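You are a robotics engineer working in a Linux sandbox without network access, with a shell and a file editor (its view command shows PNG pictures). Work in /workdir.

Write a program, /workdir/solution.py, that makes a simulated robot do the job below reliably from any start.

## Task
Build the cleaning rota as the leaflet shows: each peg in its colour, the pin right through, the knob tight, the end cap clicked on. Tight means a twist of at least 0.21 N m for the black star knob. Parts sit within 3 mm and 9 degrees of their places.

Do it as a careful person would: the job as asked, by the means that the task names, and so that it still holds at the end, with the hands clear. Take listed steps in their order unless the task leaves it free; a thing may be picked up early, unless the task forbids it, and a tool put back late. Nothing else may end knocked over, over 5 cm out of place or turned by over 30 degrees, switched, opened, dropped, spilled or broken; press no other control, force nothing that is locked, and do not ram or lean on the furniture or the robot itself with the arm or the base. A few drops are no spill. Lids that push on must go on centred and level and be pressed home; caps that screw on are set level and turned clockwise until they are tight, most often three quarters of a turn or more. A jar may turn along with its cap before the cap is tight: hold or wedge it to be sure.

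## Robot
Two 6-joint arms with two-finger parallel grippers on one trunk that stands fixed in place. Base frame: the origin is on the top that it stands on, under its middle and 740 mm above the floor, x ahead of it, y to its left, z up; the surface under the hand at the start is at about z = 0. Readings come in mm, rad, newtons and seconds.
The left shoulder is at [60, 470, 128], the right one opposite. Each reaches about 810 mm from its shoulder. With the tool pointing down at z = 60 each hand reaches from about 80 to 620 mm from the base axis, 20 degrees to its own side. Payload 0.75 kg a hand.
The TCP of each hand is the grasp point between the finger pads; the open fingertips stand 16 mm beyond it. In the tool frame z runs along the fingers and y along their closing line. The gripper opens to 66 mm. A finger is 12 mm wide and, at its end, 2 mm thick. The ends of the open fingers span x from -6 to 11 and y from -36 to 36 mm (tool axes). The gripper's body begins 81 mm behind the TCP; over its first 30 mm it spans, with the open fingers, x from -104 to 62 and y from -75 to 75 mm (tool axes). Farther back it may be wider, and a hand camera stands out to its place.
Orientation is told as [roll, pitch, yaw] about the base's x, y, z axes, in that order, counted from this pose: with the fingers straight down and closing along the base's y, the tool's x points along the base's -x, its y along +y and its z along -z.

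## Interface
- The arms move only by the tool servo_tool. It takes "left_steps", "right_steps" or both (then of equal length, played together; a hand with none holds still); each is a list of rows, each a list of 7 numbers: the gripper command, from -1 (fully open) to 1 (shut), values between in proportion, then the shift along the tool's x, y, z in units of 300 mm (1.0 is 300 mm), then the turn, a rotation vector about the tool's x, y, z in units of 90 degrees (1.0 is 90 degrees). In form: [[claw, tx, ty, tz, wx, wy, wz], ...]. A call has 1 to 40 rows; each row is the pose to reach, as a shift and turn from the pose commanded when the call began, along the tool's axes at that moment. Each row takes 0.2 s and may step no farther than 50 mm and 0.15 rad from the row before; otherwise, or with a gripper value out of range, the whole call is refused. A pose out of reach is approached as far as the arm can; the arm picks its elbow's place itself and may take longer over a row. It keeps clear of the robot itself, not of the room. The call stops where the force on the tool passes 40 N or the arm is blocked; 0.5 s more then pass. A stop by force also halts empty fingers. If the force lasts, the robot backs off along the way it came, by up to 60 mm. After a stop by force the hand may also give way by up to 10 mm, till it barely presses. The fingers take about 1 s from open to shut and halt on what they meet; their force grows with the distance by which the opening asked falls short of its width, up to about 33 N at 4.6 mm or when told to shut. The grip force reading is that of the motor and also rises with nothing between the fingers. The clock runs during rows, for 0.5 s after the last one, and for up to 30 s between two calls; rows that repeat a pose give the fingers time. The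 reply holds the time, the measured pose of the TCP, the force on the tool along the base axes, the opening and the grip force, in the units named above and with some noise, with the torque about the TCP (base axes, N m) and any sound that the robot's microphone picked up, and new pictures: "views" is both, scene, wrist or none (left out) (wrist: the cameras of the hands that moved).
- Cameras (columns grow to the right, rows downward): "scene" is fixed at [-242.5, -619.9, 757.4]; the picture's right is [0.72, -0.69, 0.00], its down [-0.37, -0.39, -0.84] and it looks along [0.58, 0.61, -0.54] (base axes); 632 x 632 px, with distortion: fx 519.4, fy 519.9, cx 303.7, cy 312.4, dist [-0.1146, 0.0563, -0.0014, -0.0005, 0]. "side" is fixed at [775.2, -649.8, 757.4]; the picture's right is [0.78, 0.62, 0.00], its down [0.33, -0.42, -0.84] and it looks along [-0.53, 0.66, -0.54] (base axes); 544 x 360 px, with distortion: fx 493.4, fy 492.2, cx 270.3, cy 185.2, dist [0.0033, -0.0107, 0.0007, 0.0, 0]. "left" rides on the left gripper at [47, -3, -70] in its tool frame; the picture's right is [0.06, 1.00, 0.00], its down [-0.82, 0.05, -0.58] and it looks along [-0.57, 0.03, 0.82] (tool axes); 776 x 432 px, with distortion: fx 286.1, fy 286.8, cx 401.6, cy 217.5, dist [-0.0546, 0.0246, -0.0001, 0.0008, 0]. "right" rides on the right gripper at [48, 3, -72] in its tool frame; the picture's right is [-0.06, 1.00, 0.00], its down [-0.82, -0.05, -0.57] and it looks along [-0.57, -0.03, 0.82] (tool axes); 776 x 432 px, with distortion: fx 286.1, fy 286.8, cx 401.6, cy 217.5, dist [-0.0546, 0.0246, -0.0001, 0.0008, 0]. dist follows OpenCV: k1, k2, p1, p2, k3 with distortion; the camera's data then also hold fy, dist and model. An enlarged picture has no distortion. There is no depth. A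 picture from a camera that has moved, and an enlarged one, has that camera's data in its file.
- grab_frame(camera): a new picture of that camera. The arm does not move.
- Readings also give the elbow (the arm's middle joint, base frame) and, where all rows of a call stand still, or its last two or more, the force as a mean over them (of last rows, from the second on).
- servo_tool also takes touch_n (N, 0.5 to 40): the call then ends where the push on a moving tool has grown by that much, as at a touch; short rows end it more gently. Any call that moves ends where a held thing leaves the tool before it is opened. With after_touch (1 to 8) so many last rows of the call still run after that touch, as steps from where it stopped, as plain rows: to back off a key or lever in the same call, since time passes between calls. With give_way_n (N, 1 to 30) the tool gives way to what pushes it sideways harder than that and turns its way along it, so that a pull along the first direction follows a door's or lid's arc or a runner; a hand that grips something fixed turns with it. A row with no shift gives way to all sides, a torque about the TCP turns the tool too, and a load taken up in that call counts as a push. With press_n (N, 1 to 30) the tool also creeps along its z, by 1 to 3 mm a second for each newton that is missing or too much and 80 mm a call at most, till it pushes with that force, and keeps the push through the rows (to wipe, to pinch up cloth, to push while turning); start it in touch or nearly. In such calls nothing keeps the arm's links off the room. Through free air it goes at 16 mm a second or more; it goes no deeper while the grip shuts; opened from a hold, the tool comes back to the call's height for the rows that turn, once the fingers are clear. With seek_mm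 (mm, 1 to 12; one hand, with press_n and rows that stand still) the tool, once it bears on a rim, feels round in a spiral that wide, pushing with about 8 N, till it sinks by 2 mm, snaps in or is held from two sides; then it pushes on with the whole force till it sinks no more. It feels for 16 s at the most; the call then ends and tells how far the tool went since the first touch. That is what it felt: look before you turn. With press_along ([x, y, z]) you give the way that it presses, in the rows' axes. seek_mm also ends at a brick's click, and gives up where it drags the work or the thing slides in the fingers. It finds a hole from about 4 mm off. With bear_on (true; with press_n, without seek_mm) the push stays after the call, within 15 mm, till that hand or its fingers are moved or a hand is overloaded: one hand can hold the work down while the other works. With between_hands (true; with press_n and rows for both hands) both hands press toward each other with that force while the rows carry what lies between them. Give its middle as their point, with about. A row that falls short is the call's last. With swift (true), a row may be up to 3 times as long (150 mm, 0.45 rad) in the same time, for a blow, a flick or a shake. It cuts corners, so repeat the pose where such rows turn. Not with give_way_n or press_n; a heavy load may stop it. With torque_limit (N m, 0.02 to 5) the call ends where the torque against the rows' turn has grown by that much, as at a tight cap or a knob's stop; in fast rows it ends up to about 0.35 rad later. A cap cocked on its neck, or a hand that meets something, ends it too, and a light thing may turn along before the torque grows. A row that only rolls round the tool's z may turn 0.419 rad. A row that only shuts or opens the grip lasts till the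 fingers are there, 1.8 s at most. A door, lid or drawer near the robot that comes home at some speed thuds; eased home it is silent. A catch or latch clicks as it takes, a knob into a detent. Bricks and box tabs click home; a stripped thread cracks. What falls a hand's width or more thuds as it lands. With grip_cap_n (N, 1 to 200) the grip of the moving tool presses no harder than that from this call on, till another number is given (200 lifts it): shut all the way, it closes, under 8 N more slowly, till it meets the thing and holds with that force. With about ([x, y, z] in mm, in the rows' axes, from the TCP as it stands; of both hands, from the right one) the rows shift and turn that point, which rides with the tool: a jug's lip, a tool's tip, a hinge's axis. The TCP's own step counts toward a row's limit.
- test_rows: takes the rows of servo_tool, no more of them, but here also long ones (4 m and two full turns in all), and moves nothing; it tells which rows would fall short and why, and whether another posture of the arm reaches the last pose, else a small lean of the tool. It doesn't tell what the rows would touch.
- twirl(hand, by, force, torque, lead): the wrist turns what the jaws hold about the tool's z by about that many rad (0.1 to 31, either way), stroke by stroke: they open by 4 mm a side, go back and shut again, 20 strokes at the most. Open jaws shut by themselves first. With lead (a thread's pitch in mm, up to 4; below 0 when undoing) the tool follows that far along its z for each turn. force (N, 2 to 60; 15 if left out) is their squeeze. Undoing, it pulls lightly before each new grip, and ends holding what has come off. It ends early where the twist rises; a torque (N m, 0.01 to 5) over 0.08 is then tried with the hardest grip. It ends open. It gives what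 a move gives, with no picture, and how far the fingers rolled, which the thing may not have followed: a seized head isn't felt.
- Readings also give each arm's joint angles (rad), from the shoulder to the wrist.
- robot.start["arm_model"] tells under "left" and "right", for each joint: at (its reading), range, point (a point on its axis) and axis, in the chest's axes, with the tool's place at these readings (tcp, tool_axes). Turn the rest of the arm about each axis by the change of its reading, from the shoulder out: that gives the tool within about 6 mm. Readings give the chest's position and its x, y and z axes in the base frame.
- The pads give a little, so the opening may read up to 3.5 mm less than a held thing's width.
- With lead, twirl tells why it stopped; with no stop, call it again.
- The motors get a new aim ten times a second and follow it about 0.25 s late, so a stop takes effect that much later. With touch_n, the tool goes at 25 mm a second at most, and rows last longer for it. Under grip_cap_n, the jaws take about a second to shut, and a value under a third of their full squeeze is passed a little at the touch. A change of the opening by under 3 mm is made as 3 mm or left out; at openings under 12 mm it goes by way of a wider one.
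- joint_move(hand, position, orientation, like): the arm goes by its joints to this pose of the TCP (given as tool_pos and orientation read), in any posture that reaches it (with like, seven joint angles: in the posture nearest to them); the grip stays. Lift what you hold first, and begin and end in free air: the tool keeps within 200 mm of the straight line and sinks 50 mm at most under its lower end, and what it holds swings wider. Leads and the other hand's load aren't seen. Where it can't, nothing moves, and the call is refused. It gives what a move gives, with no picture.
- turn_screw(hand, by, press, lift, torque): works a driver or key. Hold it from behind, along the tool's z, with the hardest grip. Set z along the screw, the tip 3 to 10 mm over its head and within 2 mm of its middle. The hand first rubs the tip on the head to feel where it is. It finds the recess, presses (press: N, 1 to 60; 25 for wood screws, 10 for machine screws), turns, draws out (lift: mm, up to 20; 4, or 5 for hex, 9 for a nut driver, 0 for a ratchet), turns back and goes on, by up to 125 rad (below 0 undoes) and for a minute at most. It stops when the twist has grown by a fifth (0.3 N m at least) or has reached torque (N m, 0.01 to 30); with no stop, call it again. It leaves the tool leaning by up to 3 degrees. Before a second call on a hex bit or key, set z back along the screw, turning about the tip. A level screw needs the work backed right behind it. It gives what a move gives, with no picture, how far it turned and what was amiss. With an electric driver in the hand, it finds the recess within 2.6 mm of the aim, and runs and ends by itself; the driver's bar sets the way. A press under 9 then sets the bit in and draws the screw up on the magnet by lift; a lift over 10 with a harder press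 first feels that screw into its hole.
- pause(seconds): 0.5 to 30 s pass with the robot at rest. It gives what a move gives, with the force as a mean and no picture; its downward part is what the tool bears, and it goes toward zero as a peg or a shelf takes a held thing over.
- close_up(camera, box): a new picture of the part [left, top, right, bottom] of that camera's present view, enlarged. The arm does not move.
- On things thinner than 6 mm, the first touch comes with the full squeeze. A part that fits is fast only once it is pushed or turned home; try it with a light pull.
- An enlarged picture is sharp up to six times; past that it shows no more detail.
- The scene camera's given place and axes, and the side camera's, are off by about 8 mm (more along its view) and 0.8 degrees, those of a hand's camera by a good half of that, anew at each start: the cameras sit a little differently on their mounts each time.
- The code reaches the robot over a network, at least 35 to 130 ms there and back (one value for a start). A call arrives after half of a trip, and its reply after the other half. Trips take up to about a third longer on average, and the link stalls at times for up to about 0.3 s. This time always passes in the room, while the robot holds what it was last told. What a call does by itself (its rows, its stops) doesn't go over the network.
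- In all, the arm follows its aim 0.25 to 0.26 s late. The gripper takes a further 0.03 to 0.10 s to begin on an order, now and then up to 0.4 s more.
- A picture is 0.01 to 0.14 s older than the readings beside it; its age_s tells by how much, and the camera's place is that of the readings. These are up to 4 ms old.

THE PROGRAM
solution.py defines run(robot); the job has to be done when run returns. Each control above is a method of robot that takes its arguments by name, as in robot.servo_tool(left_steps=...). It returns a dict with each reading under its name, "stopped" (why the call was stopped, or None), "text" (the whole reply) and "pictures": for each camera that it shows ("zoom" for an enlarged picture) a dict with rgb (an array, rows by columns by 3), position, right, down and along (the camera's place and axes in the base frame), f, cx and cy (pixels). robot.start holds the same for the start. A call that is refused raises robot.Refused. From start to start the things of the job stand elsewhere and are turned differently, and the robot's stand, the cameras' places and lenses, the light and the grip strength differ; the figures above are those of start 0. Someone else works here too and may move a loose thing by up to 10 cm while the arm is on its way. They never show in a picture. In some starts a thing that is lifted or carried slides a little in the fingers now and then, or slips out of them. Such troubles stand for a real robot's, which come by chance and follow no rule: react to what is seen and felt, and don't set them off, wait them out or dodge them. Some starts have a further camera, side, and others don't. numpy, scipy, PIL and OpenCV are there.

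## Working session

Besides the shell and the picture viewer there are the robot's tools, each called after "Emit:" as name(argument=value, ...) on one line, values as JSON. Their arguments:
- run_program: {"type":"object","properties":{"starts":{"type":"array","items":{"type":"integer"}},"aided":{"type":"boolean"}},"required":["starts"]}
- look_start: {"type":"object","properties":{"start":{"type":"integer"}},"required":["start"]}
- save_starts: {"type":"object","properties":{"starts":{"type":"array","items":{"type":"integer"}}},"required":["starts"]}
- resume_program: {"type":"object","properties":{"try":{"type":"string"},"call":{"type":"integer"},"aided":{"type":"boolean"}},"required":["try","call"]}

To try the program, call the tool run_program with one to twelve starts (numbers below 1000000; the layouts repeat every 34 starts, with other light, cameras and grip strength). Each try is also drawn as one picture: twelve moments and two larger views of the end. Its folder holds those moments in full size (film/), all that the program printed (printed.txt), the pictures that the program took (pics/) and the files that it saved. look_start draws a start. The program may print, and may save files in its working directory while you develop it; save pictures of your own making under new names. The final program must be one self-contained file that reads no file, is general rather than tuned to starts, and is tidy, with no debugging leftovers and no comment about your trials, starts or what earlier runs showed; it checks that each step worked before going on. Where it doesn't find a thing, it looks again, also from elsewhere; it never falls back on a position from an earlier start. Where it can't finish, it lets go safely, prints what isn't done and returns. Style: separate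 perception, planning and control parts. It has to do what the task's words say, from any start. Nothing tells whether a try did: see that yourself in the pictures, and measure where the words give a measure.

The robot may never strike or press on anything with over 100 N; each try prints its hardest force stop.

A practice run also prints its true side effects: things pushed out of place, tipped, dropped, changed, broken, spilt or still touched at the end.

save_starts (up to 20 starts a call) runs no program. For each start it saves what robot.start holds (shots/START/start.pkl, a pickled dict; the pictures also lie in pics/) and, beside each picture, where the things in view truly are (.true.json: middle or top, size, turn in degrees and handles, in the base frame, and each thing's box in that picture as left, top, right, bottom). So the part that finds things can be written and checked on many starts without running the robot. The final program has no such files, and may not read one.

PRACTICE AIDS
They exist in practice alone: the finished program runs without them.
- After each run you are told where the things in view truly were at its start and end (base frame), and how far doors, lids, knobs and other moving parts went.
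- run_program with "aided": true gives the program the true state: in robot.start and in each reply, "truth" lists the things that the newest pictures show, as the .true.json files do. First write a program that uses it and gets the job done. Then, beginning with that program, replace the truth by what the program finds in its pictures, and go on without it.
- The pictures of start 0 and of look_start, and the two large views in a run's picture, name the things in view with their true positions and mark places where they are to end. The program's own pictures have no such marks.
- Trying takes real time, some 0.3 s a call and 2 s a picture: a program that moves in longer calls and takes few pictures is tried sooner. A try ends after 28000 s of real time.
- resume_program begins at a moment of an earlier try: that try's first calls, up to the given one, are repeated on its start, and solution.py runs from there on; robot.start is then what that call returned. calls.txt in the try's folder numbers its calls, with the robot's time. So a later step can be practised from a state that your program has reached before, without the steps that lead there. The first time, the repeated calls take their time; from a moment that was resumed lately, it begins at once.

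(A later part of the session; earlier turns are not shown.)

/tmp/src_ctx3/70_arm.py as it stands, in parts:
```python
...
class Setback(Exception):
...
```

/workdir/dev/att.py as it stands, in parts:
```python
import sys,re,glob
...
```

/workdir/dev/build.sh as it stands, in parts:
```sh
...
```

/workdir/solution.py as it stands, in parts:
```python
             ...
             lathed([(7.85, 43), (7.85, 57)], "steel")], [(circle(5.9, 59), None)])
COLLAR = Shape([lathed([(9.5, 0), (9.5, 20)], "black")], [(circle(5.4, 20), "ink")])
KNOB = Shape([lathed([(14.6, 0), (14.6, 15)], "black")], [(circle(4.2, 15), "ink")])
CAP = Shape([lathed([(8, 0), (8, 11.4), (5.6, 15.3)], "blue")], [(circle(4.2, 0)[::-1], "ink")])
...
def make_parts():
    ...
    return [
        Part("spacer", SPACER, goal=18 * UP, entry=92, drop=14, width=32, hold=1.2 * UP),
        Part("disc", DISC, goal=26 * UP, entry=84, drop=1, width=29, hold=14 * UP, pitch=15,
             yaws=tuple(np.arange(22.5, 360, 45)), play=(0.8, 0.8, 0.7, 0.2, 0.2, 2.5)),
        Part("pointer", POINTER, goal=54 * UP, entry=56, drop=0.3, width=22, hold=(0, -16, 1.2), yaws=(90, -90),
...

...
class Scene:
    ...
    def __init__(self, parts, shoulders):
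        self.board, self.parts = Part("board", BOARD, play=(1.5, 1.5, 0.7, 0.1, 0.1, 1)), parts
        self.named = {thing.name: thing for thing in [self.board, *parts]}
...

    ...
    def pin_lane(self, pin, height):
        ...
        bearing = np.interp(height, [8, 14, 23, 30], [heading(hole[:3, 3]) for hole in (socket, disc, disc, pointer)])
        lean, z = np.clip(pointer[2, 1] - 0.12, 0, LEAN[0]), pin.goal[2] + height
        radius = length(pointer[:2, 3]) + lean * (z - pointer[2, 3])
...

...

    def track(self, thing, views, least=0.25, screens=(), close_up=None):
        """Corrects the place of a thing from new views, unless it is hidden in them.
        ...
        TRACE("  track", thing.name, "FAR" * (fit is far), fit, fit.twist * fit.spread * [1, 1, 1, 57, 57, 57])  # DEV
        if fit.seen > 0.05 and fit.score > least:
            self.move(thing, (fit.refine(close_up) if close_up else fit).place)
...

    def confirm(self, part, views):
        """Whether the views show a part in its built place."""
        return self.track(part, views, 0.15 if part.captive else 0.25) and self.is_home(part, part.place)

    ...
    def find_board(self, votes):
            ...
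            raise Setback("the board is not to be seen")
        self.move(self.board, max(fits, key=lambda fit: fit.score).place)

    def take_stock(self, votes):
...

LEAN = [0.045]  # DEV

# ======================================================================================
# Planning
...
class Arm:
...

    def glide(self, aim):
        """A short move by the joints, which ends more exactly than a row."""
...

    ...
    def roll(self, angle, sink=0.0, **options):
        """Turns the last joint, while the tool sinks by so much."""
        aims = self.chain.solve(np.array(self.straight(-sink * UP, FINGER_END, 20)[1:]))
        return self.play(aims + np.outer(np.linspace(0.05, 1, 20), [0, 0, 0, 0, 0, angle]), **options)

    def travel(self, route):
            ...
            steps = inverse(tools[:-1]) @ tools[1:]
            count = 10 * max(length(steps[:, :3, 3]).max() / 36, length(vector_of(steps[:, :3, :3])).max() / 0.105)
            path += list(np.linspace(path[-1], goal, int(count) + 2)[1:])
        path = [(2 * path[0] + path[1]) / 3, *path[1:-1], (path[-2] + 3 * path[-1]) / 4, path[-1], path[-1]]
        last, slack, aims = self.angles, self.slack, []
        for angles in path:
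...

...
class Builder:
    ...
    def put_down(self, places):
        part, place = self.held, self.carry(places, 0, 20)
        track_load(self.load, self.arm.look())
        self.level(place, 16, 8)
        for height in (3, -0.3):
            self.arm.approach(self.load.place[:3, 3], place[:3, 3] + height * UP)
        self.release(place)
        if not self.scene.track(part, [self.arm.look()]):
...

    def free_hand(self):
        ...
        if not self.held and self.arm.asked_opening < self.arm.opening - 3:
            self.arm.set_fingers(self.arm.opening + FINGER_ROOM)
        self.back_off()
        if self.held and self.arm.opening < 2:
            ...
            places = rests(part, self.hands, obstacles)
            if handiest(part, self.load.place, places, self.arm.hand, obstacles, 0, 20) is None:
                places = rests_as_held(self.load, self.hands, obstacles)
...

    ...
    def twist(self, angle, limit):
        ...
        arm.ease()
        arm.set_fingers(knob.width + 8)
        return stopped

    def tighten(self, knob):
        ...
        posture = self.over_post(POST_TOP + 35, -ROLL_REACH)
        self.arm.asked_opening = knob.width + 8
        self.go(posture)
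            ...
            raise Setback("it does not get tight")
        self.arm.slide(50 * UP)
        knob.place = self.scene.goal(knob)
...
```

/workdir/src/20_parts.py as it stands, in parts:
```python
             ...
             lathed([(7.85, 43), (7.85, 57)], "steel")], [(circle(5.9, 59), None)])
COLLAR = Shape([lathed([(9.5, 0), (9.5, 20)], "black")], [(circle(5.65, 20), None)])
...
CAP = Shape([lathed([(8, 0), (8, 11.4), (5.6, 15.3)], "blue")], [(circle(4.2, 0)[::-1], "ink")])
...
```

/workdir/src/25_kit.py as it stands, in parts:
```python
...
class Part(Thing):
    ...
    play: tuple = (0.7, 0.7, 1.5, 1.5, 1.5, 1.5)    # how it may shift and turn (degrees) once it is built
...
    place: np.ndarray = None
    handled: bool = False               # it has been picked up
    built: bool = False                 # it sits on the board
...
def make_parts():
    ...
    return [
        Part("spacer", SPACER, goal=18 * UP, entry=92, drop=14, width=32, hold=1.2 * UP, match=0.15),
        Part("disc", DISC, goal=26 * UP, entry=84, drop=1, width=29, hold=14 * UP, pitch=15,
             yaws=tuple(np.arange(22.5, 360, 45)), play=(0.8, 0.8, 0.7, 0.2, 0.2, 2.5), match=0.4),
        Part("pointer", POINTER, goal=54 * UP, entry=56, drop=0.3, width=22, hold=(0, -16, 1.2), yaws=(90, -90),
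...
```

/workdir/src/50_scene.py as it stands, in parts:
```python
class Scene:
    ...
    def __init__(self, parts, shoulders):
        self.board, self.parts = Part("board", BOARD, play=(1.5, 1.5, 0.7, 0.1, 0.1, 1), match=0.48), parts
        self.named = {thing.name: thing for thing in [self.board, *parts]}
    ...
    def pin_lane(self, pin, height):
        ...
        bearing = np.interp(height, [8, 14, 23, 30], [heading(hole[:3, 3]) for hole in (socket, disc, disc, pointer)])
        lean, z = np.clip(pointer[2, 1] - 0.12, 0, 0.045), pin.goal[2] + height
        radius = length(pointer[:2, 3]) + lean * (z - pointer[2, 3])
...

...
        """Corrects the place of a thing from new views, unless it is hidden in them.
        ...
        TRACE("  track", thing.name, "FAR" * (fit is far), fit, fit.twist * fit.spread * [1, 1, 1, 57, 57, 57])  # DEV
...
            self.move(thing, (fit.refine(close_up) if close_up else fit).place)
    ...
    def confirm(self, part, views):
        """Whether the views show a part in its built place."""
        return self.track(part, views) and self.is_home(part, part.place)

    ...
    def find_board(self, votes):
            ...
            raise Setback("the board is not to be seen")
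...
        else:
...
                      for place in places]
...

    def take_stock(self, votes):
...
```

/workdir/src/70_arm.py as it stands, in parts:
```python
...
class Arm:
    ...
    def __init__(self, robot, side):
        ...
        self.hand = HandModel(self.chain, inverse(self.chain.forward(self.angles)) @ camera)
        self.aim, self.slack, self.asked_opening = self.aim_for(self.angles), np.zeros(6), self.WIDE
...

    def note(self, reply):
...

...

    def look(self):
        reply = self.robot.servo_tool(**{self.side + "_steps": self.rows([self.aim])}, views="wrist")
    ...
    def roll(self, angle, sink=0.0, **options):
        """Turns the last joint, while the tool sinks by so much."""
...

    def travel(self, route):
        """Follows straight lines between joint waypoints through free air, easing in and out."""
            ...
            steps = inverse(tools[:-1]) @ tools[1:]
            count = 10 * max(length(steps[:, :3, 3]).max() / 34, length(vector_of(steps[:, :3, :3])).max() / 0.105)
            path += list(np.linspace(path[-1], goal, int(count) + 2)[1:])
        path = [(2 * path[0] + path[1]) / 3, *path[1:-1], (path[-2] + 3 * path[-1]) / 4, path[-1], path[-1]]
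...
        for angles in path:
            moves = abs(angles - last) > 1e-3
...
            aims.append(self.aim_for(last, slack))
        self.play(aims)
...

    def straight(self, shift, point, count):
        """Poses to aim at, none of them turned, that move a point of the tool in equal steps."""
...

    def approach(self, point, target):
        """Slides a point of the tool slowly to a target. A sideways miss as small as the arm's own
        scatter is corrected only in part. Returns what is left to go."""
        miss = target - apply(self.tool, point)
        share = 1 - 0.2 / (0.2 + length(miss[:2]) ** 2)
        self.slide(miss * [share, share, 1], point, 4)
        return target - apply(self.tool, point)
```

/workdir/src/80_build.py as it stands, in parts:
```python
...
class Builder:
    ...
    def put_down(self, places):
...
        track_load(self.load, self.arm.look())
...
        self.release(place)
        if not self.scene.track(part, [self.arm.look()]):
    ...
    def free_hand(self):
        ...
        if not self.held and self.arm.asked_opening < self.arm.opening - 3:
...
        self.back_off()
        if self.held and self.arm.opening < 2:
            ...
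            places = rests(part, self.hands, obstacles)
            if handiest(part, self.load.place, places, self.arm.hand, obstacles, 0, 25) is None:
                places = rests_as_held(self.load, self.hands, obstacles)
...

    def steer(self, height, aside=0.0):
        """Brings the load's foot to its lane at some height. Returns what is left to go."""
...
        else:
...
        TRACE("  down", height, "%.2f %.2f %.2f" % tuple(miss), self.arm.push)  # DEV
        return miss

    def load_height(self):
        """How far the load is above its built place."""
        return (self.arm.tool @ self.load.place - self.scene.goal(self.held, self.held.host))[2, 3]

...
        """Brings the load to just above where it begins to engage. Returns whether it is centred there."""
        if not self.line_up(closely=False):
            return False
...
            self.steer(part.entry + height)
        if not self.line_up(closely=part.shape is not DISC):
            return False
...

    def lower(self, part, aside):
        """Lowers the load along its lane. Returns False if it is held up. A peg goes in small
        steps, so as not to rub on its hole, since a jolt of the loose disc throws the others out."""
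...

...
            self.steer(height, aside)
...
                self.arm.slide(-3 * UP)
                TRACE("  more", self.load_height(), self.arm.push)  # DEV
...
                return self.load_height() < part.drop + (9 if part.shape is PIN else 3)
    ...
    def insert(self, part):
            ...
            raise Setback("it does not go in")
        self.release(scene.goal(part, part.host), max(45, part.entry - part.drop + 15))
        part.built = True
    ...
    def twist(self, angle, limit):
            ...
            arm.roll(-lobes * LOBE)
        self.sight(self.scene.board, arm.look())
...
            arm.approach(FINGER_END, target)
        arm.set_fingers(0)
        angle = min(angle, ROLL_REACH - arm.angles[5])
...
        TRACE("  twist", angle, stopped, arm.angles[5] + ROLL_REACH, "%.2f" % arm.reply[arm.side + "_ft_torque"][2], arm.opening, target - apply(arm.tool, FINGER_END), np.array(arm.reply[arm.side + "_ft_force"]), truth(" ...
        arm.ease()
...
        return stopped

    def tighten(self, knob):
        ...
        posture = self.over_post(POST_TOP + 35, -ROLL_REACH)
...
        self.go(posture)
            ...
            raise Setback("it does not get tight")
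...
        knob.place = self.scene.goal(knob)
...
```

```bash
cd /workdir && cat dev/sub.py; cat > /tmp/e.py <<'E'
def sub(p,a,b):
    p='/workdir/src/'+p;s=open(p).read();assert s.count(a)==1,(p,a,s.count(a));open(p,'w').write(s.replace(a,b))
def cut(p,a,z,b):
    p='/workdir/src/'+p;s=open(p).read();assert s.count(a)==1,(p,a);i=s.index(a);j=s.index(z,i) if z else len(s);open(p,'w').write(s[:i]+b+s[j:])
E
cp /tmp/e.py dev/ed.py; cd dev; python3 - <<'E'
from ed import *
sub('20_parts.py','[(circle(5.4, 20), "ink")])','[(circle(5.65, 20), None)])')
sub('20_parts.py','KNOB = Shape([lathed([(14.6, 0), (14.6, 15)], "black")], [(circle(4.2, 15), "ink")])','KNOB = Shape([lathed([(9, 0), (9, 5.5)]), lathed([(14.6, 5.5), (14.6, 15)], "black")], [(circle(4.2, 15), "ink")])')
sub('25_kit.py','''    place: np.ndarray = None
''','''    match: float = 0.25                 # the least score of a fit that shows it in its built place
    place: np.ndarray = None
''')
sub('25_kit.py','width=32, hold=1.2 * UP),','width=32, hold=1.2 * UP, match=0.15),')
sub('25_kit.py','play=(0.8, 0.8, 0.7, 0.2, 0.2, 2.5)),','play=(0.8, 0.8, 0.7, 0.2, 0.2, 2.5), match=0.4),')
sub('50_scene.py','Part("board", BOARD, play=(1.5, 1.5, 0.7, 0.1, 0.1, 1)), parts','Part("board", BOARD, play=(1.5, 1.5, 0.7, 0.1, 0.1, 1), match=0.48), parts')
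sub('50_scene.py','def track(self, thing, views, least=0.25, screens=(), close_up=None):','def track(self, thing, views, least=None, screens=(), close_up=None):')
sub('50_scene.py','if fit.seen > 0.05 and fit.score > least:','if fit.seen > 0.05 and fit.score > (least or thing.match):')
sub('50_scene.py','self.track(part, views, 0.15 if part.captive else 0.25) and','self.track(part, views) and')
sub('50_scene.py','''        self.move(self.board, max(fits, key=lambda fit: fit.score).place)
''','''        # Only the socket tells the quarter turns of the sheet apart, until the disc hides it.
        places = max(fits, key=lambda fit: fit.score).place @ pose(rotation=rot(2, np.arange(4) * np.pi / 2))
        if self.named["disc"].handled:
            merits = places[:, :3, 0] @ self.board.place[:3, 0]
        else:
            merits = [sum(votes.read(votes.share("red"), spot) for spot in apply(place, circle(6, 24, LOCK)))
                      for place in places]
        self.move(self.board, places[np.argmax(merits)])
''')
sub('50_scene.py','0, LEAN[0])','0, 0.045)')
sub('50_scene.py','\nLEAN = [0.045]  # DEV\n','')
cut('70_arm.py','    def glide(self, aim):','    def look(self):','''    def glide(self, tool):
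        """A short move by the joints, which ends more exactly than a row. From one
        such move to the next, the arm learns what its aims lack."""
        goal, like = reachable(self.hand.solve(tool)), np.zeros(7)
        slack = np.clip((goal - self.angles) / 1.2e-3, -1, 1)
        aim = self.aim_for(goal, slack) + self.lack
        order, like[Chain.JOINTS] = self.chain.forward(aim), aim * self.chain.sign
        self.send(self.robot.joint_move, [aim], hand=self.side, position=order[:3, 3].tolist(), like=like.tolist(),
                  orientation=Rotation.from_matrix(order[:3, :3] @ TOOL_DOWN).as_euler("xyz").tolist())
        self.lack += (goal - self.angles) * max(0.25, 0.7 ** self.glides)
        self.slack, self.glides = slack, self.glides + 1

''')
sub('70_arm.py','''np.zeros(6), self.WIDE
''','''np.zeros(6), self.WIDE
        self.lack, self.glides = np.zeros(6), 0
''')
cut('70_arm.py','        aims = self.chain.solve(np.array(self.straight(-sink','    def travel','''        change = np.linalg.solve(self.chain.jacobian(self.angles), [0, 0, -sink, 0, 0, 0]) + [0, 0, 0, 0, 0, angle]
        return self.play(self.aim + np.outer(np.linspace(0.05, 1, 20), change), **options)

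''')
cut('70_arm.py','        last, slack, aims = self.angles','    def straight','''        last, way, slack, aims = self.angles, np.zeros(6), self.slack, []
        for angles in path:
            moves = abs(angles - last) > 1e-3
            way, last = np.where(moves, np.sign(angles - last), way), np.where(moves, angles, last)
            slack = np.clip(slack + way, -1, 1)
            aims.append(self.aim_for(last, slack))
        self.play(aims)
        self.aim, self.lack, self.glides = self.aim_for(self.angles, self.slack), np.zeros(6), 0

''')
sub('70_arm.py','.max() / 36, length','.max() / 34, length')
cut('70_arm.py','    def approach(self',None,'''    def approach(self, point, target):
        """Slides a point of the tool slowly to a target. A sideways miss as small as the arm's own
        scatter is corrected only in part. Returns what is left to go."""
        miss = target - apply(self.tool, point)
        share = 1 - 0.2 / (0.2 + length(miss[:2]) ** 2)
        self.slide(miss * [share, share, 1], point, 4)
        return target - apply(self.tool, point)
''')
cut('80_build.py','    def steer(self','        self.release(scene.goal(part, part.host)','''    def steer(self, height, aside=0.0):
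        """Brings the load's foot to its lane at some height. Returns what is left to go."""
        part, lane = self.held, shifted(self.scene.lane(self.held, height), aside)
        if part.is_peg or height > part.entry - 4:
            self.arm.glide(lane @ inverse(self.load.place))
        else:
            self.arm.approach(self.load.place[:3, 3], lane[:3, 3])
        miss = (lane - self.arm.tool @ self.load.place)[:3, 3]
        TRACE("  down", height, "%.2f %.2f %.2f" % tuple(miss), self.arm.push)  # DEV
        return miss

    def load_height(self):
        """How far the load is above its built place."""
        return (self.arm.tool @ self.load.place - self.scene.goal(self.held, self.held.host))[2, 3]

    def poise(self, part, aside):
        """Brings the load to just above where it begins to engage. Returns whether it is centred there."""
        if not self.line_up(closely=False):
            return False
        for height in (12, 9, 6):
            self.steer(part.entry + height)
        if not self.line_up(closely=part.shape is not DISC):
            return False
        misses = (length(self.steer(part.entry + height, aside)[:2]) for height in (3.5, 1.8, 0.9, 0.3))
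        return any(miss < 0.6 for miss in itertools.islice(misses, 1, None))

    def lower(self, part, aside):
        """Lowers the load along its lane. Returns False if it is held up. A peg goes in small
        steps, so as not to rub on its hole, since a jolt of the loose disc throws the others out."""
        def held_up():
            return self.load_height() > height + 2 or self.arm.push > free + 14

        free, step = self.arm.push, 2 if part.is_peg else 7
        heights = np.linspace(part.entry - 5.5, part.drop, int((part.entry - 5.5 - part.drop) / step) + 2)
        for height in (part.entry - 1, part.entry - 3, *heights):
            self.steer(height, aside)
            if held_up() and not part.is_peg:
                self.arm.slide(-3 * UP)
                TRACE("  more", self.load_height(), self.arm.push)  # DEV
            if held_up():
                return self.load_height() < part.drop + (9 if part.shape is PIN else 3)
        return True

    def insert(self, part):
        arm, scene = self.arm, self.scene
        spun = self.carry(scene.goal(part), part.drop, part.entry + 16)
        self.load.place = self.load.place @ inverse(spun) @ scene.goal(part)
        for attempt in range(8):
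            aside = rot(2, 2.4 * attempt)[0] * (attempt > 2)
            if self.poise(part, aside) and self.lower(part, aside):
                break
            arm.slide((part.entry + 18 - self.load_height()) * UP)
            self.level(scene.lane(part, part.entry), 24, 16)
        else:
            raise Setback("it does not go in")
''')
cut('80_build.py','        self.sight(self.scene.board, arm.look())\n        target = apply(self.scene.goal(knob)','        TRACE("  twist"','''        self.sight(self.scene.board, arm.look())
        for height in (7.5, 5.5, 3.5):
            target = apply(self.scene.goal(knob), height * UP)
            arm.approach(FINGER_END, target)
        arm.set_fingers(0)
        angle = min(angle, ROLL_REACH - arm.angles[5])
        stopped = arm.opening > 21 and arm.roll(angle, THREAD * angle, torque_limit=limit)
''')
sub('80_build.py','''        arm.set_fingers(knob.width + 8)
        return stopped''','''        arm.set_fingers(knob.width + 16)
        arm.slide(8 * UP, FINGER_END)
        return stopped''')
sub('80_build.py','self.arm.asked_opening = knob.width + 8','self.arm.asked_opening = knob.width + 16')
sub('80_build.py','self.arm.slide(50 * UP)','self.arm.slide(40 * UP)')
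sub('80_build.py','''            self.arm.set_fingers(self.arm.opening + FINGER_ROOM)
        self.back_off()''','''            self.arm.set_fingers(self.arm.opening + FINGER_ROOM + 5)
        self.back_off()''')
sub('80_build.py','''        part, place = self.held, self.carry(places, 0, 20)
        track_load(self.load, self.arm.look())
        self.level(place, 16, 8)
        for height in (3, -0.3):
            self.arm.approach(self.load.place[:3, 3], place[:3, 3] + height * UP)
''','''        part, place = self.held, self.carry(places, 0, 25)
        track_load(self.load, self.arm.look())
        self.level(place, 22, 16)
        for height in (9, 3, -0.3):
            if self.arm.approach(self.load.place[:3, 3], place[:3, 3] + height * UP)[2] < height - 13:
                self.scene.clutter.append(Thing(part.shape, place))
                raise Setback("something lies where it was to be put")
''')
sub('80_build.py','obstacles, 0, 20) is None','obstacles, 0, 25) is None')
E
cat > t70.py <<'E'
from lib import *
for r in sys.argv[1:]:
    P=Past(r);o=[]
    for w in P.T:
        if w[1].isupper() and len(w)>3 and w[1] not in('SETBACK','STOP','END') and int(w[0]) in P.S:
            p=P.S[int(w[0])]['parts']
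            if p['disc']['built']:
                d=inverse(p['board']['place'])@p['disc']['place'];o.append('%s %.1f'%(w[1][:3].lower(),np.degrees(heading(d[:3,0]))))
    print(r,*o)
E
python3 t70.py 029_start0 030_start1 030_start2 030_start4 030_start27; grep -n "knob" ../shots/*/pics/*scene.true.json 2>/dev/null | head -2; python3 - <<'E'
import sys;sys.path.insert(0,'/workdir/dev')
from common import *
import collections
C=collections.defaultdict(list)
for s in range(34):
    T=truth(s)
    for t in (T.values() if isinstance(T,dict) else T):
        if t.get('tilt',0)>10 and 'room' not in t['name'] and 'pin' not in t['name']: C[t['name']].append((s,t['tilt']))
print(dict(C))
E
```

```text
def sub(p,*pairs):
    s=open(p).read()
    for a,b in zip(pairs[::2],pairs[1::2]):
        assert a in s,(p,a); s=s.replace(a,b)
    open(p,'w').write(s)
029_start0 col 1.0 kno 1.0 cap 1.0 pla 1.0
030_start1 poi -1.3 pin -1.3 whi -1.3 gre -0.9 red -0.3 blu -0.1 blu -0.1 bla -0.2 yel 0.3 ora 0.2 pur 0.2 col 0.2 kno 0.2 red 1.5
030_start2 poi -0.1 pin -0.0 whi -0.1 whi -0.1 gre 1.3 red 1.7 blu 1.6 blu 1.6 bla 1.7 yel 1.7 ora -2.8 pur -2.9 bla -2.6 bla -2.6 whi -2.6 whi -2.6
030_start4 poi -0.9 pin -0.9 whi -0.9 gre -0.0 red 0.9 blu 0.4 bla 0.3 bla 0.3 yel 1.1 ora 1.9 pur 1.5 red 2.0 red 2.0 whi 1.9
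030_start27 poi -1.1 pin -1.1 whi -1.1 gre -0.3 red 1.0 blu 2.3 bla 2.7 bla 0.7 ora 0.7 pur 0.6 yel 0.7 bla 0.7 bla 0.7 col 1.1 kno 1.1
../shots/0/pics/000_scene.true.json:1:{"time_s": 0.0, "things": [{"name": "rota board", "centre": [328.0, 367.0, 55.0], "size": [230.0, 250.0, 110.0], "yaw": -89.0, "tilt": 0, "foot_top_z": [0.0, 110.0], "box": [130, 279, 263, 360]}, {"name": "flat spacer", "centre": [160.0, -46.0, 4.0], "size": [32.0, 32.0, 8.0], "yaw": -175.0, "tilt": 0, "foot_top_z": [0.0, 8.0], "box": [236, 434, 254, 450]}, {"name": "rota disc", "centre": [236.0, 622.0, 14.0], "size": [153.0, 153.0, 28.0], "yaw": -61.0, "tilt": 0, "foot_top_z": [0.0, 28.0], "box": [87, 276, 146, 310]}, {"name": "red room peg", "centre": [321.0, 72.0, 26.0], "size": [21.0, 21.0, 39.0], "yaw": -90.0, "tilt": 0, "foot_top_z": [6.0, 45.0], "box": [264, 357, 274, 370]}, {"name": "orange room peg", "centre": [369.0, 118.0, 26.0], "size": [21.0, 21.0, 39.0], "yaw": -90.0, "tilt": 0, "foot_top_z": [6.0, 45.0], "box": [267, 338, 277, 352]}, {"name": "yellow room peg", "centre": [321.0, 164.0, 26.0], "size": [21.0, 21.0, 39.0], "yaw": -90.0, "tilt": 0, "foot_top_z": [6.0, 45.0], "box": [238, 338, 248, 352]}, {"name": "green room peg", "centre": [333.0, -40.0, 20.0], "size": [21.0, 21.0, 39.0], "yaw": 119.0, "tilt": 0, "foot_top_z": [0.0, 39.0], "box": [305, 381, 314, 400]}, {"name": "blue room peg", "centre": [369.0, 72.0, 26.0], "size": [21.0, 21.0, 39.0], "yaw": -90.0, "tilt": 0, "foot_top_z": [6.0, 45.0], "box": [281, 347, 290, 361]}, {"name": "purple room peg", "centre": [267.0, 210.0, 20.0], "size": [21.0, 21.0, 39.0], "yaw": 39.0, "tilt": 0, "foot_top_z": [0.0, 39.0], "box": [206, 341, 217, 359]}, {"name": "black room peg", "centre": [320.0, 207.0, 20.0], "size": [21.0, 21.0, 39.0], "yaw":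 96.0, "tilt": 0, "foot_top_z": [0.0, 39.0], "box": [226, 332, 236, 348]}, {"name": "white room peg", "centre": [369.0, 26.0, 26.0], "size": [21.0, 21.0, 39.0], "yaw": -90.0, "tilt": 0, "foot_top_z": [6.0, 45.0], "box": [295, 356, 305, 370]}, {"name": "red pointer", "centre": [430.0, 675.0, 4.0], "size": [22.0, 75.0, 8.0], "yaw": -118.0, "tilt": 0, "foot_top_z": [0.0, 8.0], "box": [155, 258, 181, 266]}, {"name": "lock pin", "centre": [415.0, -35.0, 7.0], "size": [16.0, 16.0, 59.0], "yaw": 80.0, "tilt": 84, "foot_top_z": [-4.0, 17.0], "box": [323, 368, 348, 384]}, {"name": "tall collar", "centre": [251.0, 167.0, 10.0], "size": [19.0, 19.0, 20.0], "yaw": -4.0, "tilt": 0, "foot_top_z": [0.0, 20.0], "box": [213, 359, 222, 372]}, {"name": "title plate", "centre": [430.0, 124.0, 31.0], "size": [100.0, 6.0, 45.0], "yaw": -90.0, "tilt": 0, "foot_top_z": [8.0, 53.0], "box": [275, 317, 306, 348]}, {"name": "black star knob", "centre": [226.0, 53.0, 8.0], "size": [30.0, 30.0, 15.0], "yaw": 11.0, "tilt": 0, "foot_top_z": [0.0, 15.0], "box": [233, 391, 248, 404]}]}
../shots/1/pics/000_scene.true.json:1:{"time_s": 0.0, "things": [{"name": "rota board", "centre": [304.0, 385.0, 55.0], "size": [230.0, 250.0, 110.0], "yaw": -102.0, "tilt": 0, "foot_top_z": [0.0, 110.0], "box": [171, 298, 367, 432]}, {"name": "flat spacer", "centre": [35.0, 247.0, 4.0], "size": [32.0, 32.0, 8.0], "yaw": 137.0, "tilt": 0, "foot_top_z": [0.0, 8.0]}, {"name": "rota disc", "centre": [209.0, 649.0, 14.0], "size": [153.0, 153.0, 28.0], "yaw": 149.0, "tilt": 0, "foot_top_z": [0.0, 28.0], "box": [227, 451, 344, 553]}, {"name": "red room peg", "centre": [183.0, 61.0, 20.0], "size": [21.0, 21.0, 39.0], "yaw": 174.0, "tilt": 0, "foot_top_z": [0.0, 39.0], "box": [369, 247, 380, 267]}, {"name": "orange room peg", "centre":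 [369.0, 118.0, 26.0], "size": [21.0, 21.0, 39.0], "yaw": -90.0, "tilt": 0, "foot_top_z": [6.0, 45.0], "box": [272, 248, 283, 263]}, {"name": "yellow room peg", "centre": [321.0, 164.0, 26.0], "size": [21.0, 21.0, 39.0], "yaw": -90.0, "tilt": 0, "foot_top_z": [6.0, 45.0], "box": [290, 263, 300, 279]}, {"name": "green room peg", "centre": [270.0, -1.0, 20.0], "size": [21.0, 21.0, 39.0], "yaw": -121.0, "tilt": 0, "foot_top_z": [0.0, 39.0], "box": [333, 226, 343, 245]}, {"name": "blue room peg", "centre": [449.0, 75.0, 20.0], "size": [21.0, 21.0, 39.0], "yaw": -31.0, "tilt": 180, "foot_top_z": [0.0, 39.0], "box": [241, 235, 251, 255]}, {"name": "purple room peg", "centre": [321.0, 118.0, 26.0], "size": [21.0, 21.0, 39.0], "yaw": -90.0, "tilt": 0, "foot_top_z": [6.0, 45.0], "box": [296, 250, 306, 266]}, {"name": "black room peg", "centre": [369.0, 164.0, 26.0], "size": [21.0, 21.0, 39.0], "yaw": -90.0, "tilt": 0, "foot_top_z": [6.0, 45.0], "box": [265, 260, 277, 276]}, {"name": "white room peg", "centre": [419.0, -35.0, 20.0], "size": [21.0, 21.0, 39.0], "yaw": 152.0, "tilt": 0, "foot_top_z": [0.0, 39.0], "box": [270, 209, 279, 228]}, {"name": "red pointer", "centre": [400.0, 607.0, 4.0], "size": [22.0, 75.0, 8.0], "yaw": -85.0, "tilt": 0, "foot_top_z": [0.0, 8.0], "box": [140, 439, 192, 459]}, {"name": "lock pin", "centre": [594.0, -26.0, 7.0], "size": [16.0, 16.0, 59.0], "yaw": -138.0, "tilt": 84, "foot_top_z": [-4.0, 17.0], "box": [194, 211, 207, 225]}, {"name": "tall collar", "centre": [546.0, 57.0, 10.0], "size": [19.0, 19.0, 20.0], "yaw": 122.0, "tilt": 0, "foot_top_z": [0.0, 20.0], "box": [201, 231, 211, 244]}, {"name": "title plate", "centre": [483.0, 159.0, 31.0], "size": [100.0, 6.0, 45.0], "yaw": -83.0, "tilt": 0, "foot_top_z": [8.0, 53.0], "box": [208, 236, 224,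 280]}, {"name": "black star knob", "centre": [199.0, -8.0, 8.0], "size": [30.0, 30.0, 15.0], "yaw": -156.0, "tilt": 0, "foot_top_z": [0.0, 15.0], "box": [365, 236, 379, 249]}]}
{}
```

```bash
cd /workdir && grep -h "END" runs/030*/trace.txt; free -m; bash dev/build.sh dev/trace.py dev/xlib.py; python3 -m pyflakes solution.py 2>/dev/null | head; cd dev; python3 - <<'E'
import pickle,collections
for r in (1,12):
    L=pickle.load(open(f'/workdir/runs/030_start{r}/log.pkl','rb'));D=collections.defaultdict(lambda:[0,0,0,0]);t=0
    for a,b in zip(L,L[1:]):
        k=b[0]+('+pic' if b[2]['pictures'] else '');d=D[k];d[0]+=1;d[1]+=b[2]['wall']-a[2]['wall'];d[2]+=b[2].get('t',t)-t;d[3]+=b[2]['cpu']-a[2]['cpu'];t=b[2].get('t',t)
    print(r,{k:[round(x) for x in v] for k,v in D.items()})
E
```

```text
788 END cpu 108 mem 589
768 END cpu 118 mem 568
701 END cpu 113 mem 402
803 END cpu 118 mem 586
919 END cpu 105 mem 430
780 END cpu 105 mem 611
               total        used        free      shared  buff/cache   available
Mem:            3984         388        3375          13         461        3595
Swap:              0           0           0
1968 solution.py
1 {'servo_tool': [403, 1568, 1009, 95], 'servo_tool+pic': [193, 333, 149, 3], 'joint_move': [178, 221, 149, 9], 'close_up+pic': [14, 11, 0, 0]}
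12 {'servo_tool': [378, 1177, 1007, 104], 'servo_tool+pic': [191, 300, 153, 3], 'joint_move': [183, 277, 161, 10], 'close_up+pic': [16, 13, 0, 0]}
```

Emit:
run_program(starts=[1,2,4,12,17,27], aided=true)

```text
start 1: the program ran to its end; ended at 1028 s after 697 calls; force stops 0; side effects: none; picture: runs/031_start1/film.png
truly, at the start (base frame, mm): rota board middle [304.0, 385.0, 55.0], turned -102.0 degrees; flat spacer middle [35.0, 247.0, 4.0], turned 137.0 degrees; rota disc middle [209.0, 649.0, 14.0], turned 149.0 degrees; red room peg middle [183.0, 61.0, 20.0], turned 174.0 degrees; orange room peg middle [369.0, 118.0, 26.0], turned -90.0 degrees; yellow room peg middle [321.0, 164.0, 26.0], turned -90.0 degrees; green room peg middle [270.0, -1.0, 20.0], turned -121.0 degrees; blue room peg middle [449.0, 75.0, 20.0], turned -31.0 degrees; purple room peg middle [321.0, 118.0, 26.0], turned -90.0 degrees; black room peg middle [369.0, 164.0, 26.0], turned -90.0 degrees; white room peg middle [419.0, -35.0, 20.0], turned 152.0 degrees; red pointer middle [400.0, 607.0, 4.0], turned -85.0 degrees; lock pin middle [594.0, -26.0, 7.0], turned -138.0 degrees; tall collar middle [546.0, 57.0, 10.0], turned 122.0 degrees; title plate middle [483.0, 159.0, 31.0], turned -83.0 degrees; black star knob middle [199.0, -8.0, 8.0], turned -156.0 degrees
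truly, at the end (base frame, mm): rota board middle [302.0, 386.0, 55.0], turned -102.0 degrees; flat spacer middle [292.0, 388.0, 22.0], turned -170.0 degrees; rota disc middle [292.0, 388.0, 40.0], turned -104.0 degrees; red room peg middle [338.0, 354.0, 41.0], turned -165.0 degrees; orange room peg middle [300.0, 330.0, 41.0], turned -30.0 degrees; yellow room peg middle [257.0, 340.0, 41.0], turned -84.0 degrees; green room peg middle [234.0, 380.0, 41.0], turned -47.0 degrees; blue room peg middle [245.0, 422.0, 41.0], turned -132.0 degrees; purple room peg middle [283.0, 445.0, 41.0], turned -75.0 degrees; black room peg middle [326.0, 434.0, 41.0], turned -70.0 degrees; white room peg middle [349.0, 396.0, 41.0], turned 144.0 degrees; red pointer middle [268.0, 393.0, 58.0], turned -103.0 degrees; lock pin middle [260.0, 395.0, 48.0], turned -114.0 degrees; tall collar middle [292.0, 387.0, 72.0], turned 161.0 degrees; title plate middle [412.0, 362.0, 41.0], turned -102.0 degrees; black star knob middle [292.0, 388.0, 89.0], turned -139.0 degrees
The rota is built.

start 2: the program ran to its end; ended at 1525 s after 1007 calls; force stops 0; side effects: none; picture: runs/031_start2/film.png
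truly, at the start (base frame, mm): rota board middle [352.0, 108.0, 55.0], turned -79.0 degrees; flat spacer middle [578.0, -200.0, 4.0], turned -2.0 degrees; rota disc middle [253.0, 359.0, 14.0], turned 105.0 degrees; red room peg middle [321.0, -178.0, 26.0], turned -90.0 degrees; orange room peg middle [369.0, -132.0, 26.0], turned -90.0 degrees; yellow room peg middle [167.0, -42.0, 20.0], turned -128.0 degrees; green room peg middle [264.0, -89.0, 20.0], turned 48.0 degrees; blue room peg middle [369.0, -178.0, 26.0], turned -90.0 degrees; purple room peg middle [220.0, -103.0, 20.0], turned 101.0 degrees; black room peg middle [369.0, -86.0, 26.0], turned -90.0 degrees; white room peg middle [360.0, -279.0, 10.0], turned -6.0 degrees; red pointer middle [410.0, 352.0, 4.0], turned -142.0 degrees; lock pin middle [422.0, -323.0, 7.0], turned -133.0 degrees; tall collar middle [160.0, 167.0, 10.0], turned -14.0 degrees; title plate middle [467.0, -107.0, 31.0], turned -106.0 degrees; black star knob middle [194.0, -202.0, 8.0], turned -70.0 degrees
truly, at the end (base frame, mm): rota board middle [350.0, 109.0, 55.0], turned -78.0 degrees; flat spacer middle [340.0, 107.0, 22.0], turned -54.0 degrees; rota disc middle [341.0, 107.0, 40.0], turned -78.0 degrees; red room peg middle [399.0, 97.0, 41.0], turned -7.0 degrees; orange room peg middle [374.0, 59.0, 41.0], turned -42.0 degrees; yellow room peg middle [330.0, 50.0, 41.0], turned 77.0 degrees; green room peg middle [294.0, 75.0, 41.0], turned 95.0 degrees; blue room peg middle [284.0, 118.0, 41.0], turned -9.0 degrees; purple room peg middle [308.0, 155.0, 41.0], turned 152.0 degrees; black room peg middle [351.0, 164.0, 41.0], turned -33.0 degrees; white room peg middle [389.0, 140.0, 41.0], turned -74.0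 degrees; red pointer middle [317.0, 102.0, 58.0], turned -80.0 degrees; lock pin middle [308.0, 100.0, 48.0], turned 102.0 degrees; tall collar middle [341.0, 107.0, 72.0], turned 69.0 degrees; title plate middle [462.0, 129.0, 46.0], turned -78.0 degrees; black star knob middle [340.0, 107.0, 89.0], turned 70.0 degrees
yellow peg: it is not where it was
The rota is built.

start 4: the program ran to its end; ended at 1288 s after 804 calls; force stops 0; side effects: none; picture: runs/031_start4/film.png
truly, at the start (base frame, mm): rota board middle [340.0, 143.0, 55.0], turned -88.0 degrees; flat spacer middle [126.0, -131.0, 4.0], turned -12.0 degrees; rota disc middle [259.0, 415.0, 14.0], turned 49.0 degrees; red room peg middle [190.0, -122.0, 20.0], turned 108.0 degrees; orange room peg middle [373.0, -72.0, 26.0], turned -87.0 degrees; yellow room peg middle [323.0, -29.0, 26.0], turned -87.0 degrees; green room peg middle [185.0, -193.0, 20.0], turned -59.0 degrees; blue room peg middle [375.0, -118.0, 26.0], turned -87.0 degrees; purple room peg middle [325.0, -75.0, 26.0], turned -87.0 degrees; black room peg middle [416.0, -16.0, 10.0], turned 92.0 degrees; white room peg middle [239.0, -113.0, 20.0], turned -7.0 degrees; red pointer middle [581.0, 398.0, 4.0], turned -103.0 degrees; lock pin middle [402.0, -230.0, 35.0], turned -89.0 degrees; tall collar middle [85.0, 53.0, 10.0], turned 103.0 degrees; title plate middle [458.0, -68.0, 31.0], turned -87.0 degrees; black star knob middle [100.0, -36.0, 8.0], turned -105.0 degrees
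truly, at the end (base frame, mm): rota board middle [338.0, 145.0, 55.0], turned -88.0 degrees; flat spacer middle [327.0, 144.0, 22.0], turned 55.0 degrees; rota disc middle [327.0, 145.0, 40.0], turned -86.0 degrees; red room peg middle [382.0, 126.0, 41.0], turned 86.0 degrees; orange room peg middle [353.0, 93.0, 41.0], turned -10.0 degrees; yellow room peg middle [308.0, 90.0, 41.0], turned -65.0 degrees; green room peg middle [275.0, 119.0, 41.0], turned -11.0 degrees; blue room peg middle [272.0, 164.0, 41.0], turned -110.0 degrees; purple room peg middle [302.0, 197.0, 41.0], turned -22.0 degrees; black room peg middle [346.0, 199.0, 41.0], turned -111.0 degrees; white room peg middle [379.0, 170.0, 41.0], turned 54.0 degrees; red pointer middle [304.0, 143.0, 58.0], turned -86.0 degrees; lock pin middle [295.0, 143.0, 49.0], turned -13.0 degrees; tall collar middle [328.0, 145.0, 72.0], turned 110.0 degrees; title plate middle [450.0, 149.0, 41.0], turned -88.0 degrees; black star knob middle [328.0, 145.0, 89.0], turned -134.0 degrees
disc: stopped in row 6 (left hand): the held thing left the tool; the commanded pose is now the measured one
The rota is built.

start 12: the program ran to its end; ended at 1263 s after 708 calls; force stops 0; side effects: none; picture: runs/031_start12/film.png
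truly, at the start (base frame, mm): rota board middle [361.0, 151.0, 55.0], turned -90.0 degrees; flat spacer middle [479.0, -283.0, 4.0], turned 89.0 degrees; rota disc middle [305.0, 441.0, 14.0], turned 102.0 degrees; red room peg middle [321.0, -128.0, 26.0], turned -90.0 degrees; orange room peg middle [369.0, -82.0, 26.0], turned -90.0 degrees; yellow room peg middle [272.0, -36.0, 20.0], turned 86.0 degrees; green room peg middle [209.0, -239.0, 20.0], turned -14.0 degrees; blue room peg middle [369.0, -128.0, 26.0], turned -90.0 degrees; purple room peg middle [207.0, 0.0, 20.0], turned -49.0 degrees; black room peg middle [359.0, 7.0, 20.0], turned -81.0 degrees; white room peg middle [358.0, -224.0, 10.0], turned -10.0 degrees; red pointer middle [435.0, 374.0, 4.0], turned 161.0 degrees; lock pin middle [540.0, -153.0, 7.0], turned 10.0 degrees; tall collar middle [85.0, -35.0, 10.0], turned 61.0 degrees; title plate middle [469.0, -71.0, 31.0], turned -96.0 degrees; black star knob middle [216.0, -160.0, 8.0], turned -42.0 degrees
truly, at the end (base frame, mm): rota board middle [362.0, 151.0, 55.0], turned -90.0 degrees; flat spacer middle [351.0, 150.0, 22.0], turned -148.0 degrees; rota disc middle [351.0, 150.0, 40.0], turned -94.0 degrees; red room peg middle [406.0, -19.0, 11.0], turned 14.0 degrees; orange room peg middle [370.0, 96.0, 41.0], turned -86.0 degrees; yellow room peg middle [329.0, 117.0, 49.0], turned -29.0 degrees; green room peg middle [296.0, 132.0, 41.0], turned -148.0 degrees; blue room peg middle [133.0, 275.0, 11.0], turned 131.0 degrees; purple room peg middle [320.0, 187.0, 49.0], turned 20.0 degrees; black room peg middle [437.0, 605.0, 9.0], turned -136.0 degrees; white room peg middle [404.0, 125.0, 47.0], turned 149.0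 degrees; red pointer middle [328.0, 153.0, 56.0], turned -96.0 degrees; lock pin middle [319.0, 153.0, 48.0], turned 120.0 degrees; tall collar middle [85.0, -35.0, 10.0], turned 61.0 degrees; title plate middle [469.0, -71.0, 31.0], turned -96.0 degrees; black star knob middle [216.0, -160.0, 8.0], turned -42.0 degrees
purple peg: not everything has stayed in its place
white peg: the fingers missed it
black peg: the fingers missed it
black peg: the fingers missed it
Not done: red peg, yellow peg, blue peg, purple peg, black peg, white peg, collar, knob, cap, plate

start 17: the program ran to its end; ended at 1188 s after 760 calls; force stops 0; side effects: none; picture: runs/031_start17/film.png
truly, at the start (base frame, mm): rota board middle [231.0, 222.0, 55.0], turned -13.0 degrees; flat spacer middle [466.0, 302.0, 4.0], turned 94.0 degrees; rota disc middle [253.0, 493.0, 14.0], turned 31.0 degrees; red room peg middle [165.0, 37.0, 20.0], turned -20.0 degrees; orange room peg middle [369.0, -32.0, 26.0], turned -90.0 degrees; yellow room peg middle [218.0, 21.0, 10.0], turned 127.0 degrees; green room peg middle [257.0, -153.0, 20.0], turned 149.0 degrees; blue room peg middle [369.0, -78.0, 26.0], turned -90.0 degrees; purple room peg middle [219.0, -9.0, 20.0], turned 154.0 degrees; black room peg middle [369.0, 14.0, 26.0], turned -90.0 degrees; white room peg middle [442.0, -196.0, 20.0], turned -127.0 degrees; red pointer middle [436.0, 546.0, 4.0], turned -79.0 degrees; lock pin middle [558.0, -60.0, 7.0], turned -134.0 degrees; tall collar middle [355.0, -191.0, 10.0], turned -38.0 degrees; title plate middle [458.0, 71.0, 31.0], turned -80.0 degrees; black star knob middle [169.0, -62.0, 8.0], turned -75.0 degrees
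truly, at the end (base frame, mm): rota board middle [231.0, 223.0, 55.0], turned -13.0 degrees; flat spacer middle [229.0, 213.0, 22.0], turned 39.0 degrees; rota disc middle [228.0, 213.0, 40.0], turned -13.0 degrees; red room peg middle [263.0, 260.0, 41.0], turned 23.0 degrees; orange room peg middle [286.0, 222.0, 41.0], turned -112.0 degrees; yellow room peg middle [275.0, 179.0, 41.0], turned -154.0 degrees; green room peg middle [237.0, 156.0, 41.0], turned -48.0 degrees; blue room peg middle [194.0, 166.0, 41.0], turned -41.0 degrees; purple room peg middle [171.0, 204.0, 41.0], turned 157.0 degrees; black room peg middle [181.0, 247.0, 41.0], turned -51.0 degrees; white room peg middle [219.0, 270.0, 41.0], turned -110.0 degrees; red pointer middle [223.0, 189.0, 58.0], turned -13.0 degrees; lock pin middle [221.0, 181.0, 48.0], turned -169.0 degrees; tall collar middle [229.0, 214.0, 72.0], turned -46.0 degrees; title plate middle [256.0, 333.0, 41.0], turned -13.0 degrees; black star knob middle [229.0, 213.0, 89.0], turned -96.0 degrees
The rota is built.

start 27: the program ran to its end; ended at 1076 s after 702 calls; force stops 0; side effects: none; picture: runs/031_start27/film.png
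truly, at the start (base frame, mm): rota board middle [198.0, 145.0, 55.0], turned -84.0 degrees; flat spacer middle [201.0, -54.0, 4.0], turned 171.0 degrees; rota disc middle [304.0, 420.0, 14.0], turned -20.0 degrees; red room peg middle [321.0, -128.0, 26.0], turned -90.0 degrees; orange room peg middle [369.0, -82.0, 26.0], turned -90.0 degrees; yellow room peg middle [259.0, -29.0, 20.0], turned -94.0 degrees; green room peg middle [225.0, -113.0, 20.0], turned -172.0 degrees; blue room peg middle [369.0, -128.0, 26.0], turned -90.0 degrees; purple room peg middle [321.0, -82.0, 26.0], turned -90.0 degrees; black room peg middle [404.0, 41.0, 20.0], turned 32.0 degrees; white room peg middle [233.0, -236.0, 20.0], turned -120.0 degrees; red pointer middle [504.0, 376.0, 4.0], turned -23.0 degrees; lock pin middle [425.0, -182.0, 24.0], turned -172.0 degrees; tall collar middle [440.0, -237.0, 10.0], turned 75.0 degrees; title plate middle [464.0, -60.0, 31.0], turned -83.0 degrees; black star knob middle [132.0, -29.0, 8.0], turned -172.0 degrees
truly, at the end (base frame, mm): rota board middle [197.0, 146.0, 55.0], turned -85.0 degrees; rota disc middle [187.0, 146.0, 40.0], turned -85.0 degrees; red room peg middle [243.0, 128.0, 41.0], turned -112.0 degrees; orange room peg middle [215.0, 95.0, 41.0], turned -98.0 degrees; yellow room peg middle [170.0, 90.0, 41.0], turned -123.0 degrees; green room peg middle [136.0, 118.0, 41.0], turned 144.0 degrees; blue room peg middle [131.0, 163.0, 41.0], turned -83.0 degrees; purple room peg middle [160.0, 197.0, 41.0], turned -43.0 degrees; black room peg middle [205.0, 201.0, 41.0], turned -32.0 degrees; white room peg middle [238.0, 173.0, 41.0], turned 45.0 degrees; red pointer middle [163.0, 143.0, 58.0], turned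 -85.0 degrees; lock pin middle [154.0, 142.0, 48.0], turned -129.0 degrees; tall collar middle [188.0, 145.0, 72.0], turned -51.0 degrees; title plate middle [310.0, 157.0, 41.0], turned -85.0 degrees; black star knob middle [187.0, 145.0, 89.0], turned -156.0 degrees; end cap middle [187.0, 145.0, 109.0], turned -28.0 degrees
The rota is built.
```

```bash
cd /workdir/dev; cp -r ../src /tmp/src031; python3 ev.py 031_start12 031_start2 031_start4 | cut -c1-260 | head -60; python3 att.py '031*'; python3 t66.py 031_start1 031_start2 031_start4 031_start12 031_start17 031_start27
```

```text
== 031_start12
52 spacer R0> | 73 spacer L0 | 109 disc L0 | 146 pointer L15 | 180 pin R53 | 225 white R87> | 247 white L53 | 280 green R-28 | 313 red L-28 | 344 blue L-28 | 373 black L0 | 402 yellow L0
   424 [l z70 w20] disc(1) 1 0 0 -2 0; red(1) 29 -58 -9 -4 75; white(1) 2 -22 7 -156 89
   425 [l z68 w20] red(1) -19 -85 -22 155 14; blue(1) -105 28 -34 -134 83; white(1) -6 -6 0 -4 0
   426 [l z66 w20] red(1) -9 -3 0 -1 0; blue(1) -45 55 -2 19 -2
   427 [l z66 w20] blue(1) -16 19 0 0 0
432 orange L-28 | 462 purple L0
501 SETBACK purple peg not everything has stayed in its place
562 white L-0
   569 [l z58 w30] disc(1) 0 -1 0 -2 0; orange(1) -1 -1 6 -70 2; yellow(1) 24 17 7 -35 89; green(1) -2 6 8 52 24; black(1) -37 210 -28 -52 94
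   570 [l z57 w0] orange(1) -1 1 -6 -10 -3; yellow(1) -22 2 0 -17 0; green(1) 0 -5 -10 43 -25; purple(1) -13 -17 7 104 89; black(1) 98 192 -3 -9 -8
571 SETBACK white peg the fingers missed it
631 black L-0
639 SETBACK black peg the fingers missed it
698 black L0
706 SETBACK black peg the fingers missed it
708 END cpu 125 mem 428
== 031_start2
52 spacer R28 | 95 disc L0 | 131 pointer L15 | 165 pin R53 | 196 white R87> | 219 white L53 | 289 green R-15 | 318 red R-28 | 378 blue R0> | 398 blue L0 | 429 black L-28 | 460 yellow L0
463 SETBACK yellow peg it is not where it was
526 yellow R105> | 545 yellow R53 | 575 orange R-15
   662 [r z67 w20] disc(1) 0 0 0 2 0
670 purple L-15 | 708 collar L0 | 739 knob R28
838 STOP stopped in row 19 (left hand): the torque grew by the amount asked; th
848 STOP stopped in row 7 (left hand): the torque grew by the amount asked; the
857 STOP stopped in row 3 (left hand): the torque grew by the amount asked; the
862 cap L0
903 SOUND snap
906 plate R0> | 926 plate L0
1007 END cpu 120 mem 428
== 031_start4
50 spacer L-15 | 85 disc L0
96 STOP stopped in row 6 (left hand): the held thing left the tool; the comman
96 SETBACK disc stopped in row 6 (left hand): the held thing left the tool; th
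156 disc L0 | 193 pointer L0 | 228 pin R-28 | 262 white L-15 | 293 green R-15
   334 [r z61 w30] disc(1) 0 1 0 5 0
338 red L-15 | 368 blue L-28 | 398 black R-105> | 421 black L53
   445 [l z94 w20] disc(1) 0 -1 0 -2 0
478 yellow L-15 | 508 orange L-15 | 538 purple L-15 | 575 collar L15 | 607 knob L0
   701 [l z102 w29] disc(1) -2 3 0 -1 0
702 STOP stopped in row 19 (left hand): the torque grew by the amount asked; th
721 STOP stopped in row 4 (left hand): the torque grew by the amount asked; the
726 cap L0
763 SOUND snap
765 plate L37
804 END cpu 113 mem 402
031_start1 kno2
031_start12 pin2(39.2,8.4)
031_start17 whi2 blu3
031_start2 spa1(65.8) whi4 red3 ora6 pla4(4.8,4.4,8.7,3.9)
031_start27 dis2 pin1(37.7) red2 yel2
031_start4 pin1(38.4) gre2 bla3 col1(35.0)
031_start1 | 4:whi r301 0.58 | 5:gre r197 0.50 | 6:red r305 0.57 | 7:blu r200 0.53 | 8:bla r273 0.59 | 9:yel r237 0.49 | 10:ora r279 0.50 | 11:pur r227 0.27
031_start2 | 4:whi r472 0.91 | 5:whi r472 0.80 | 6:whi r472 0.98 | 7:whi r472 0.62 | 8:gre r589 0.36 | 9:red r654 0.88 | 10:red r654 0.79 | 11:red r654 0.80 | 12:blu r421 0.73 | 13:bla r421 0.62 | 14:yel r580 0.44 | 15:ora r611 1.32 | 16:ora r611 0.70 | 17:ora r611 0.71 | 18:ora r613 1.00 | 19:ora r611 0.62 | 20:ora r613 0.65 | 21:pur r401 0.57
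031_start4 | 4:whi r439 0.59 | 5:gre r618 1.19 | 6:gre r618 0.52 | 7:red r472 0.68 | 8:blu r375 0.46 | 9:bla r397 0.88 | 10:bla r399 0.82 | 11:bla r399 0.37 | 12:yel r454 0.52 | 13:ora r477 0.79 | 14:pur r362 0.36
031_start12 | 5:whi r456 0.54 | 6:gre r641 0.62 | 7:red r483 0.35 | 8:blu r377 0.55 | 9:bla r413 0.47 | 10:yel r460 0.72 | 11:ora r486 0.57 | 12:pur r381 0.56
031_start17 | 4:whi r252 0.73 | 5:whi r252 0.38 | 6:gre r368 0.58 | 7:red r290 0.57 | 8:blu r321 0.98 | 9:blu r321 0.74 | 10:blu r321 0.36 | 11:bla r250 0.39 | 12:yel r368 0.38 | 13:ora r333 0.67 | 14:pur r283 0.33
031_start27 | 5:whi r657 0.76 | 6:gre r591 0.46 | 7:red r625 0.90 | 8:red r625 0.75 | 9:blu r310 0.45 | 10:bla r307 0.65 | 11:yel r397 0.66 | 12:yel r397 0.82 | 13:ora r584 0.46 | 14:pur r286 0.58
```

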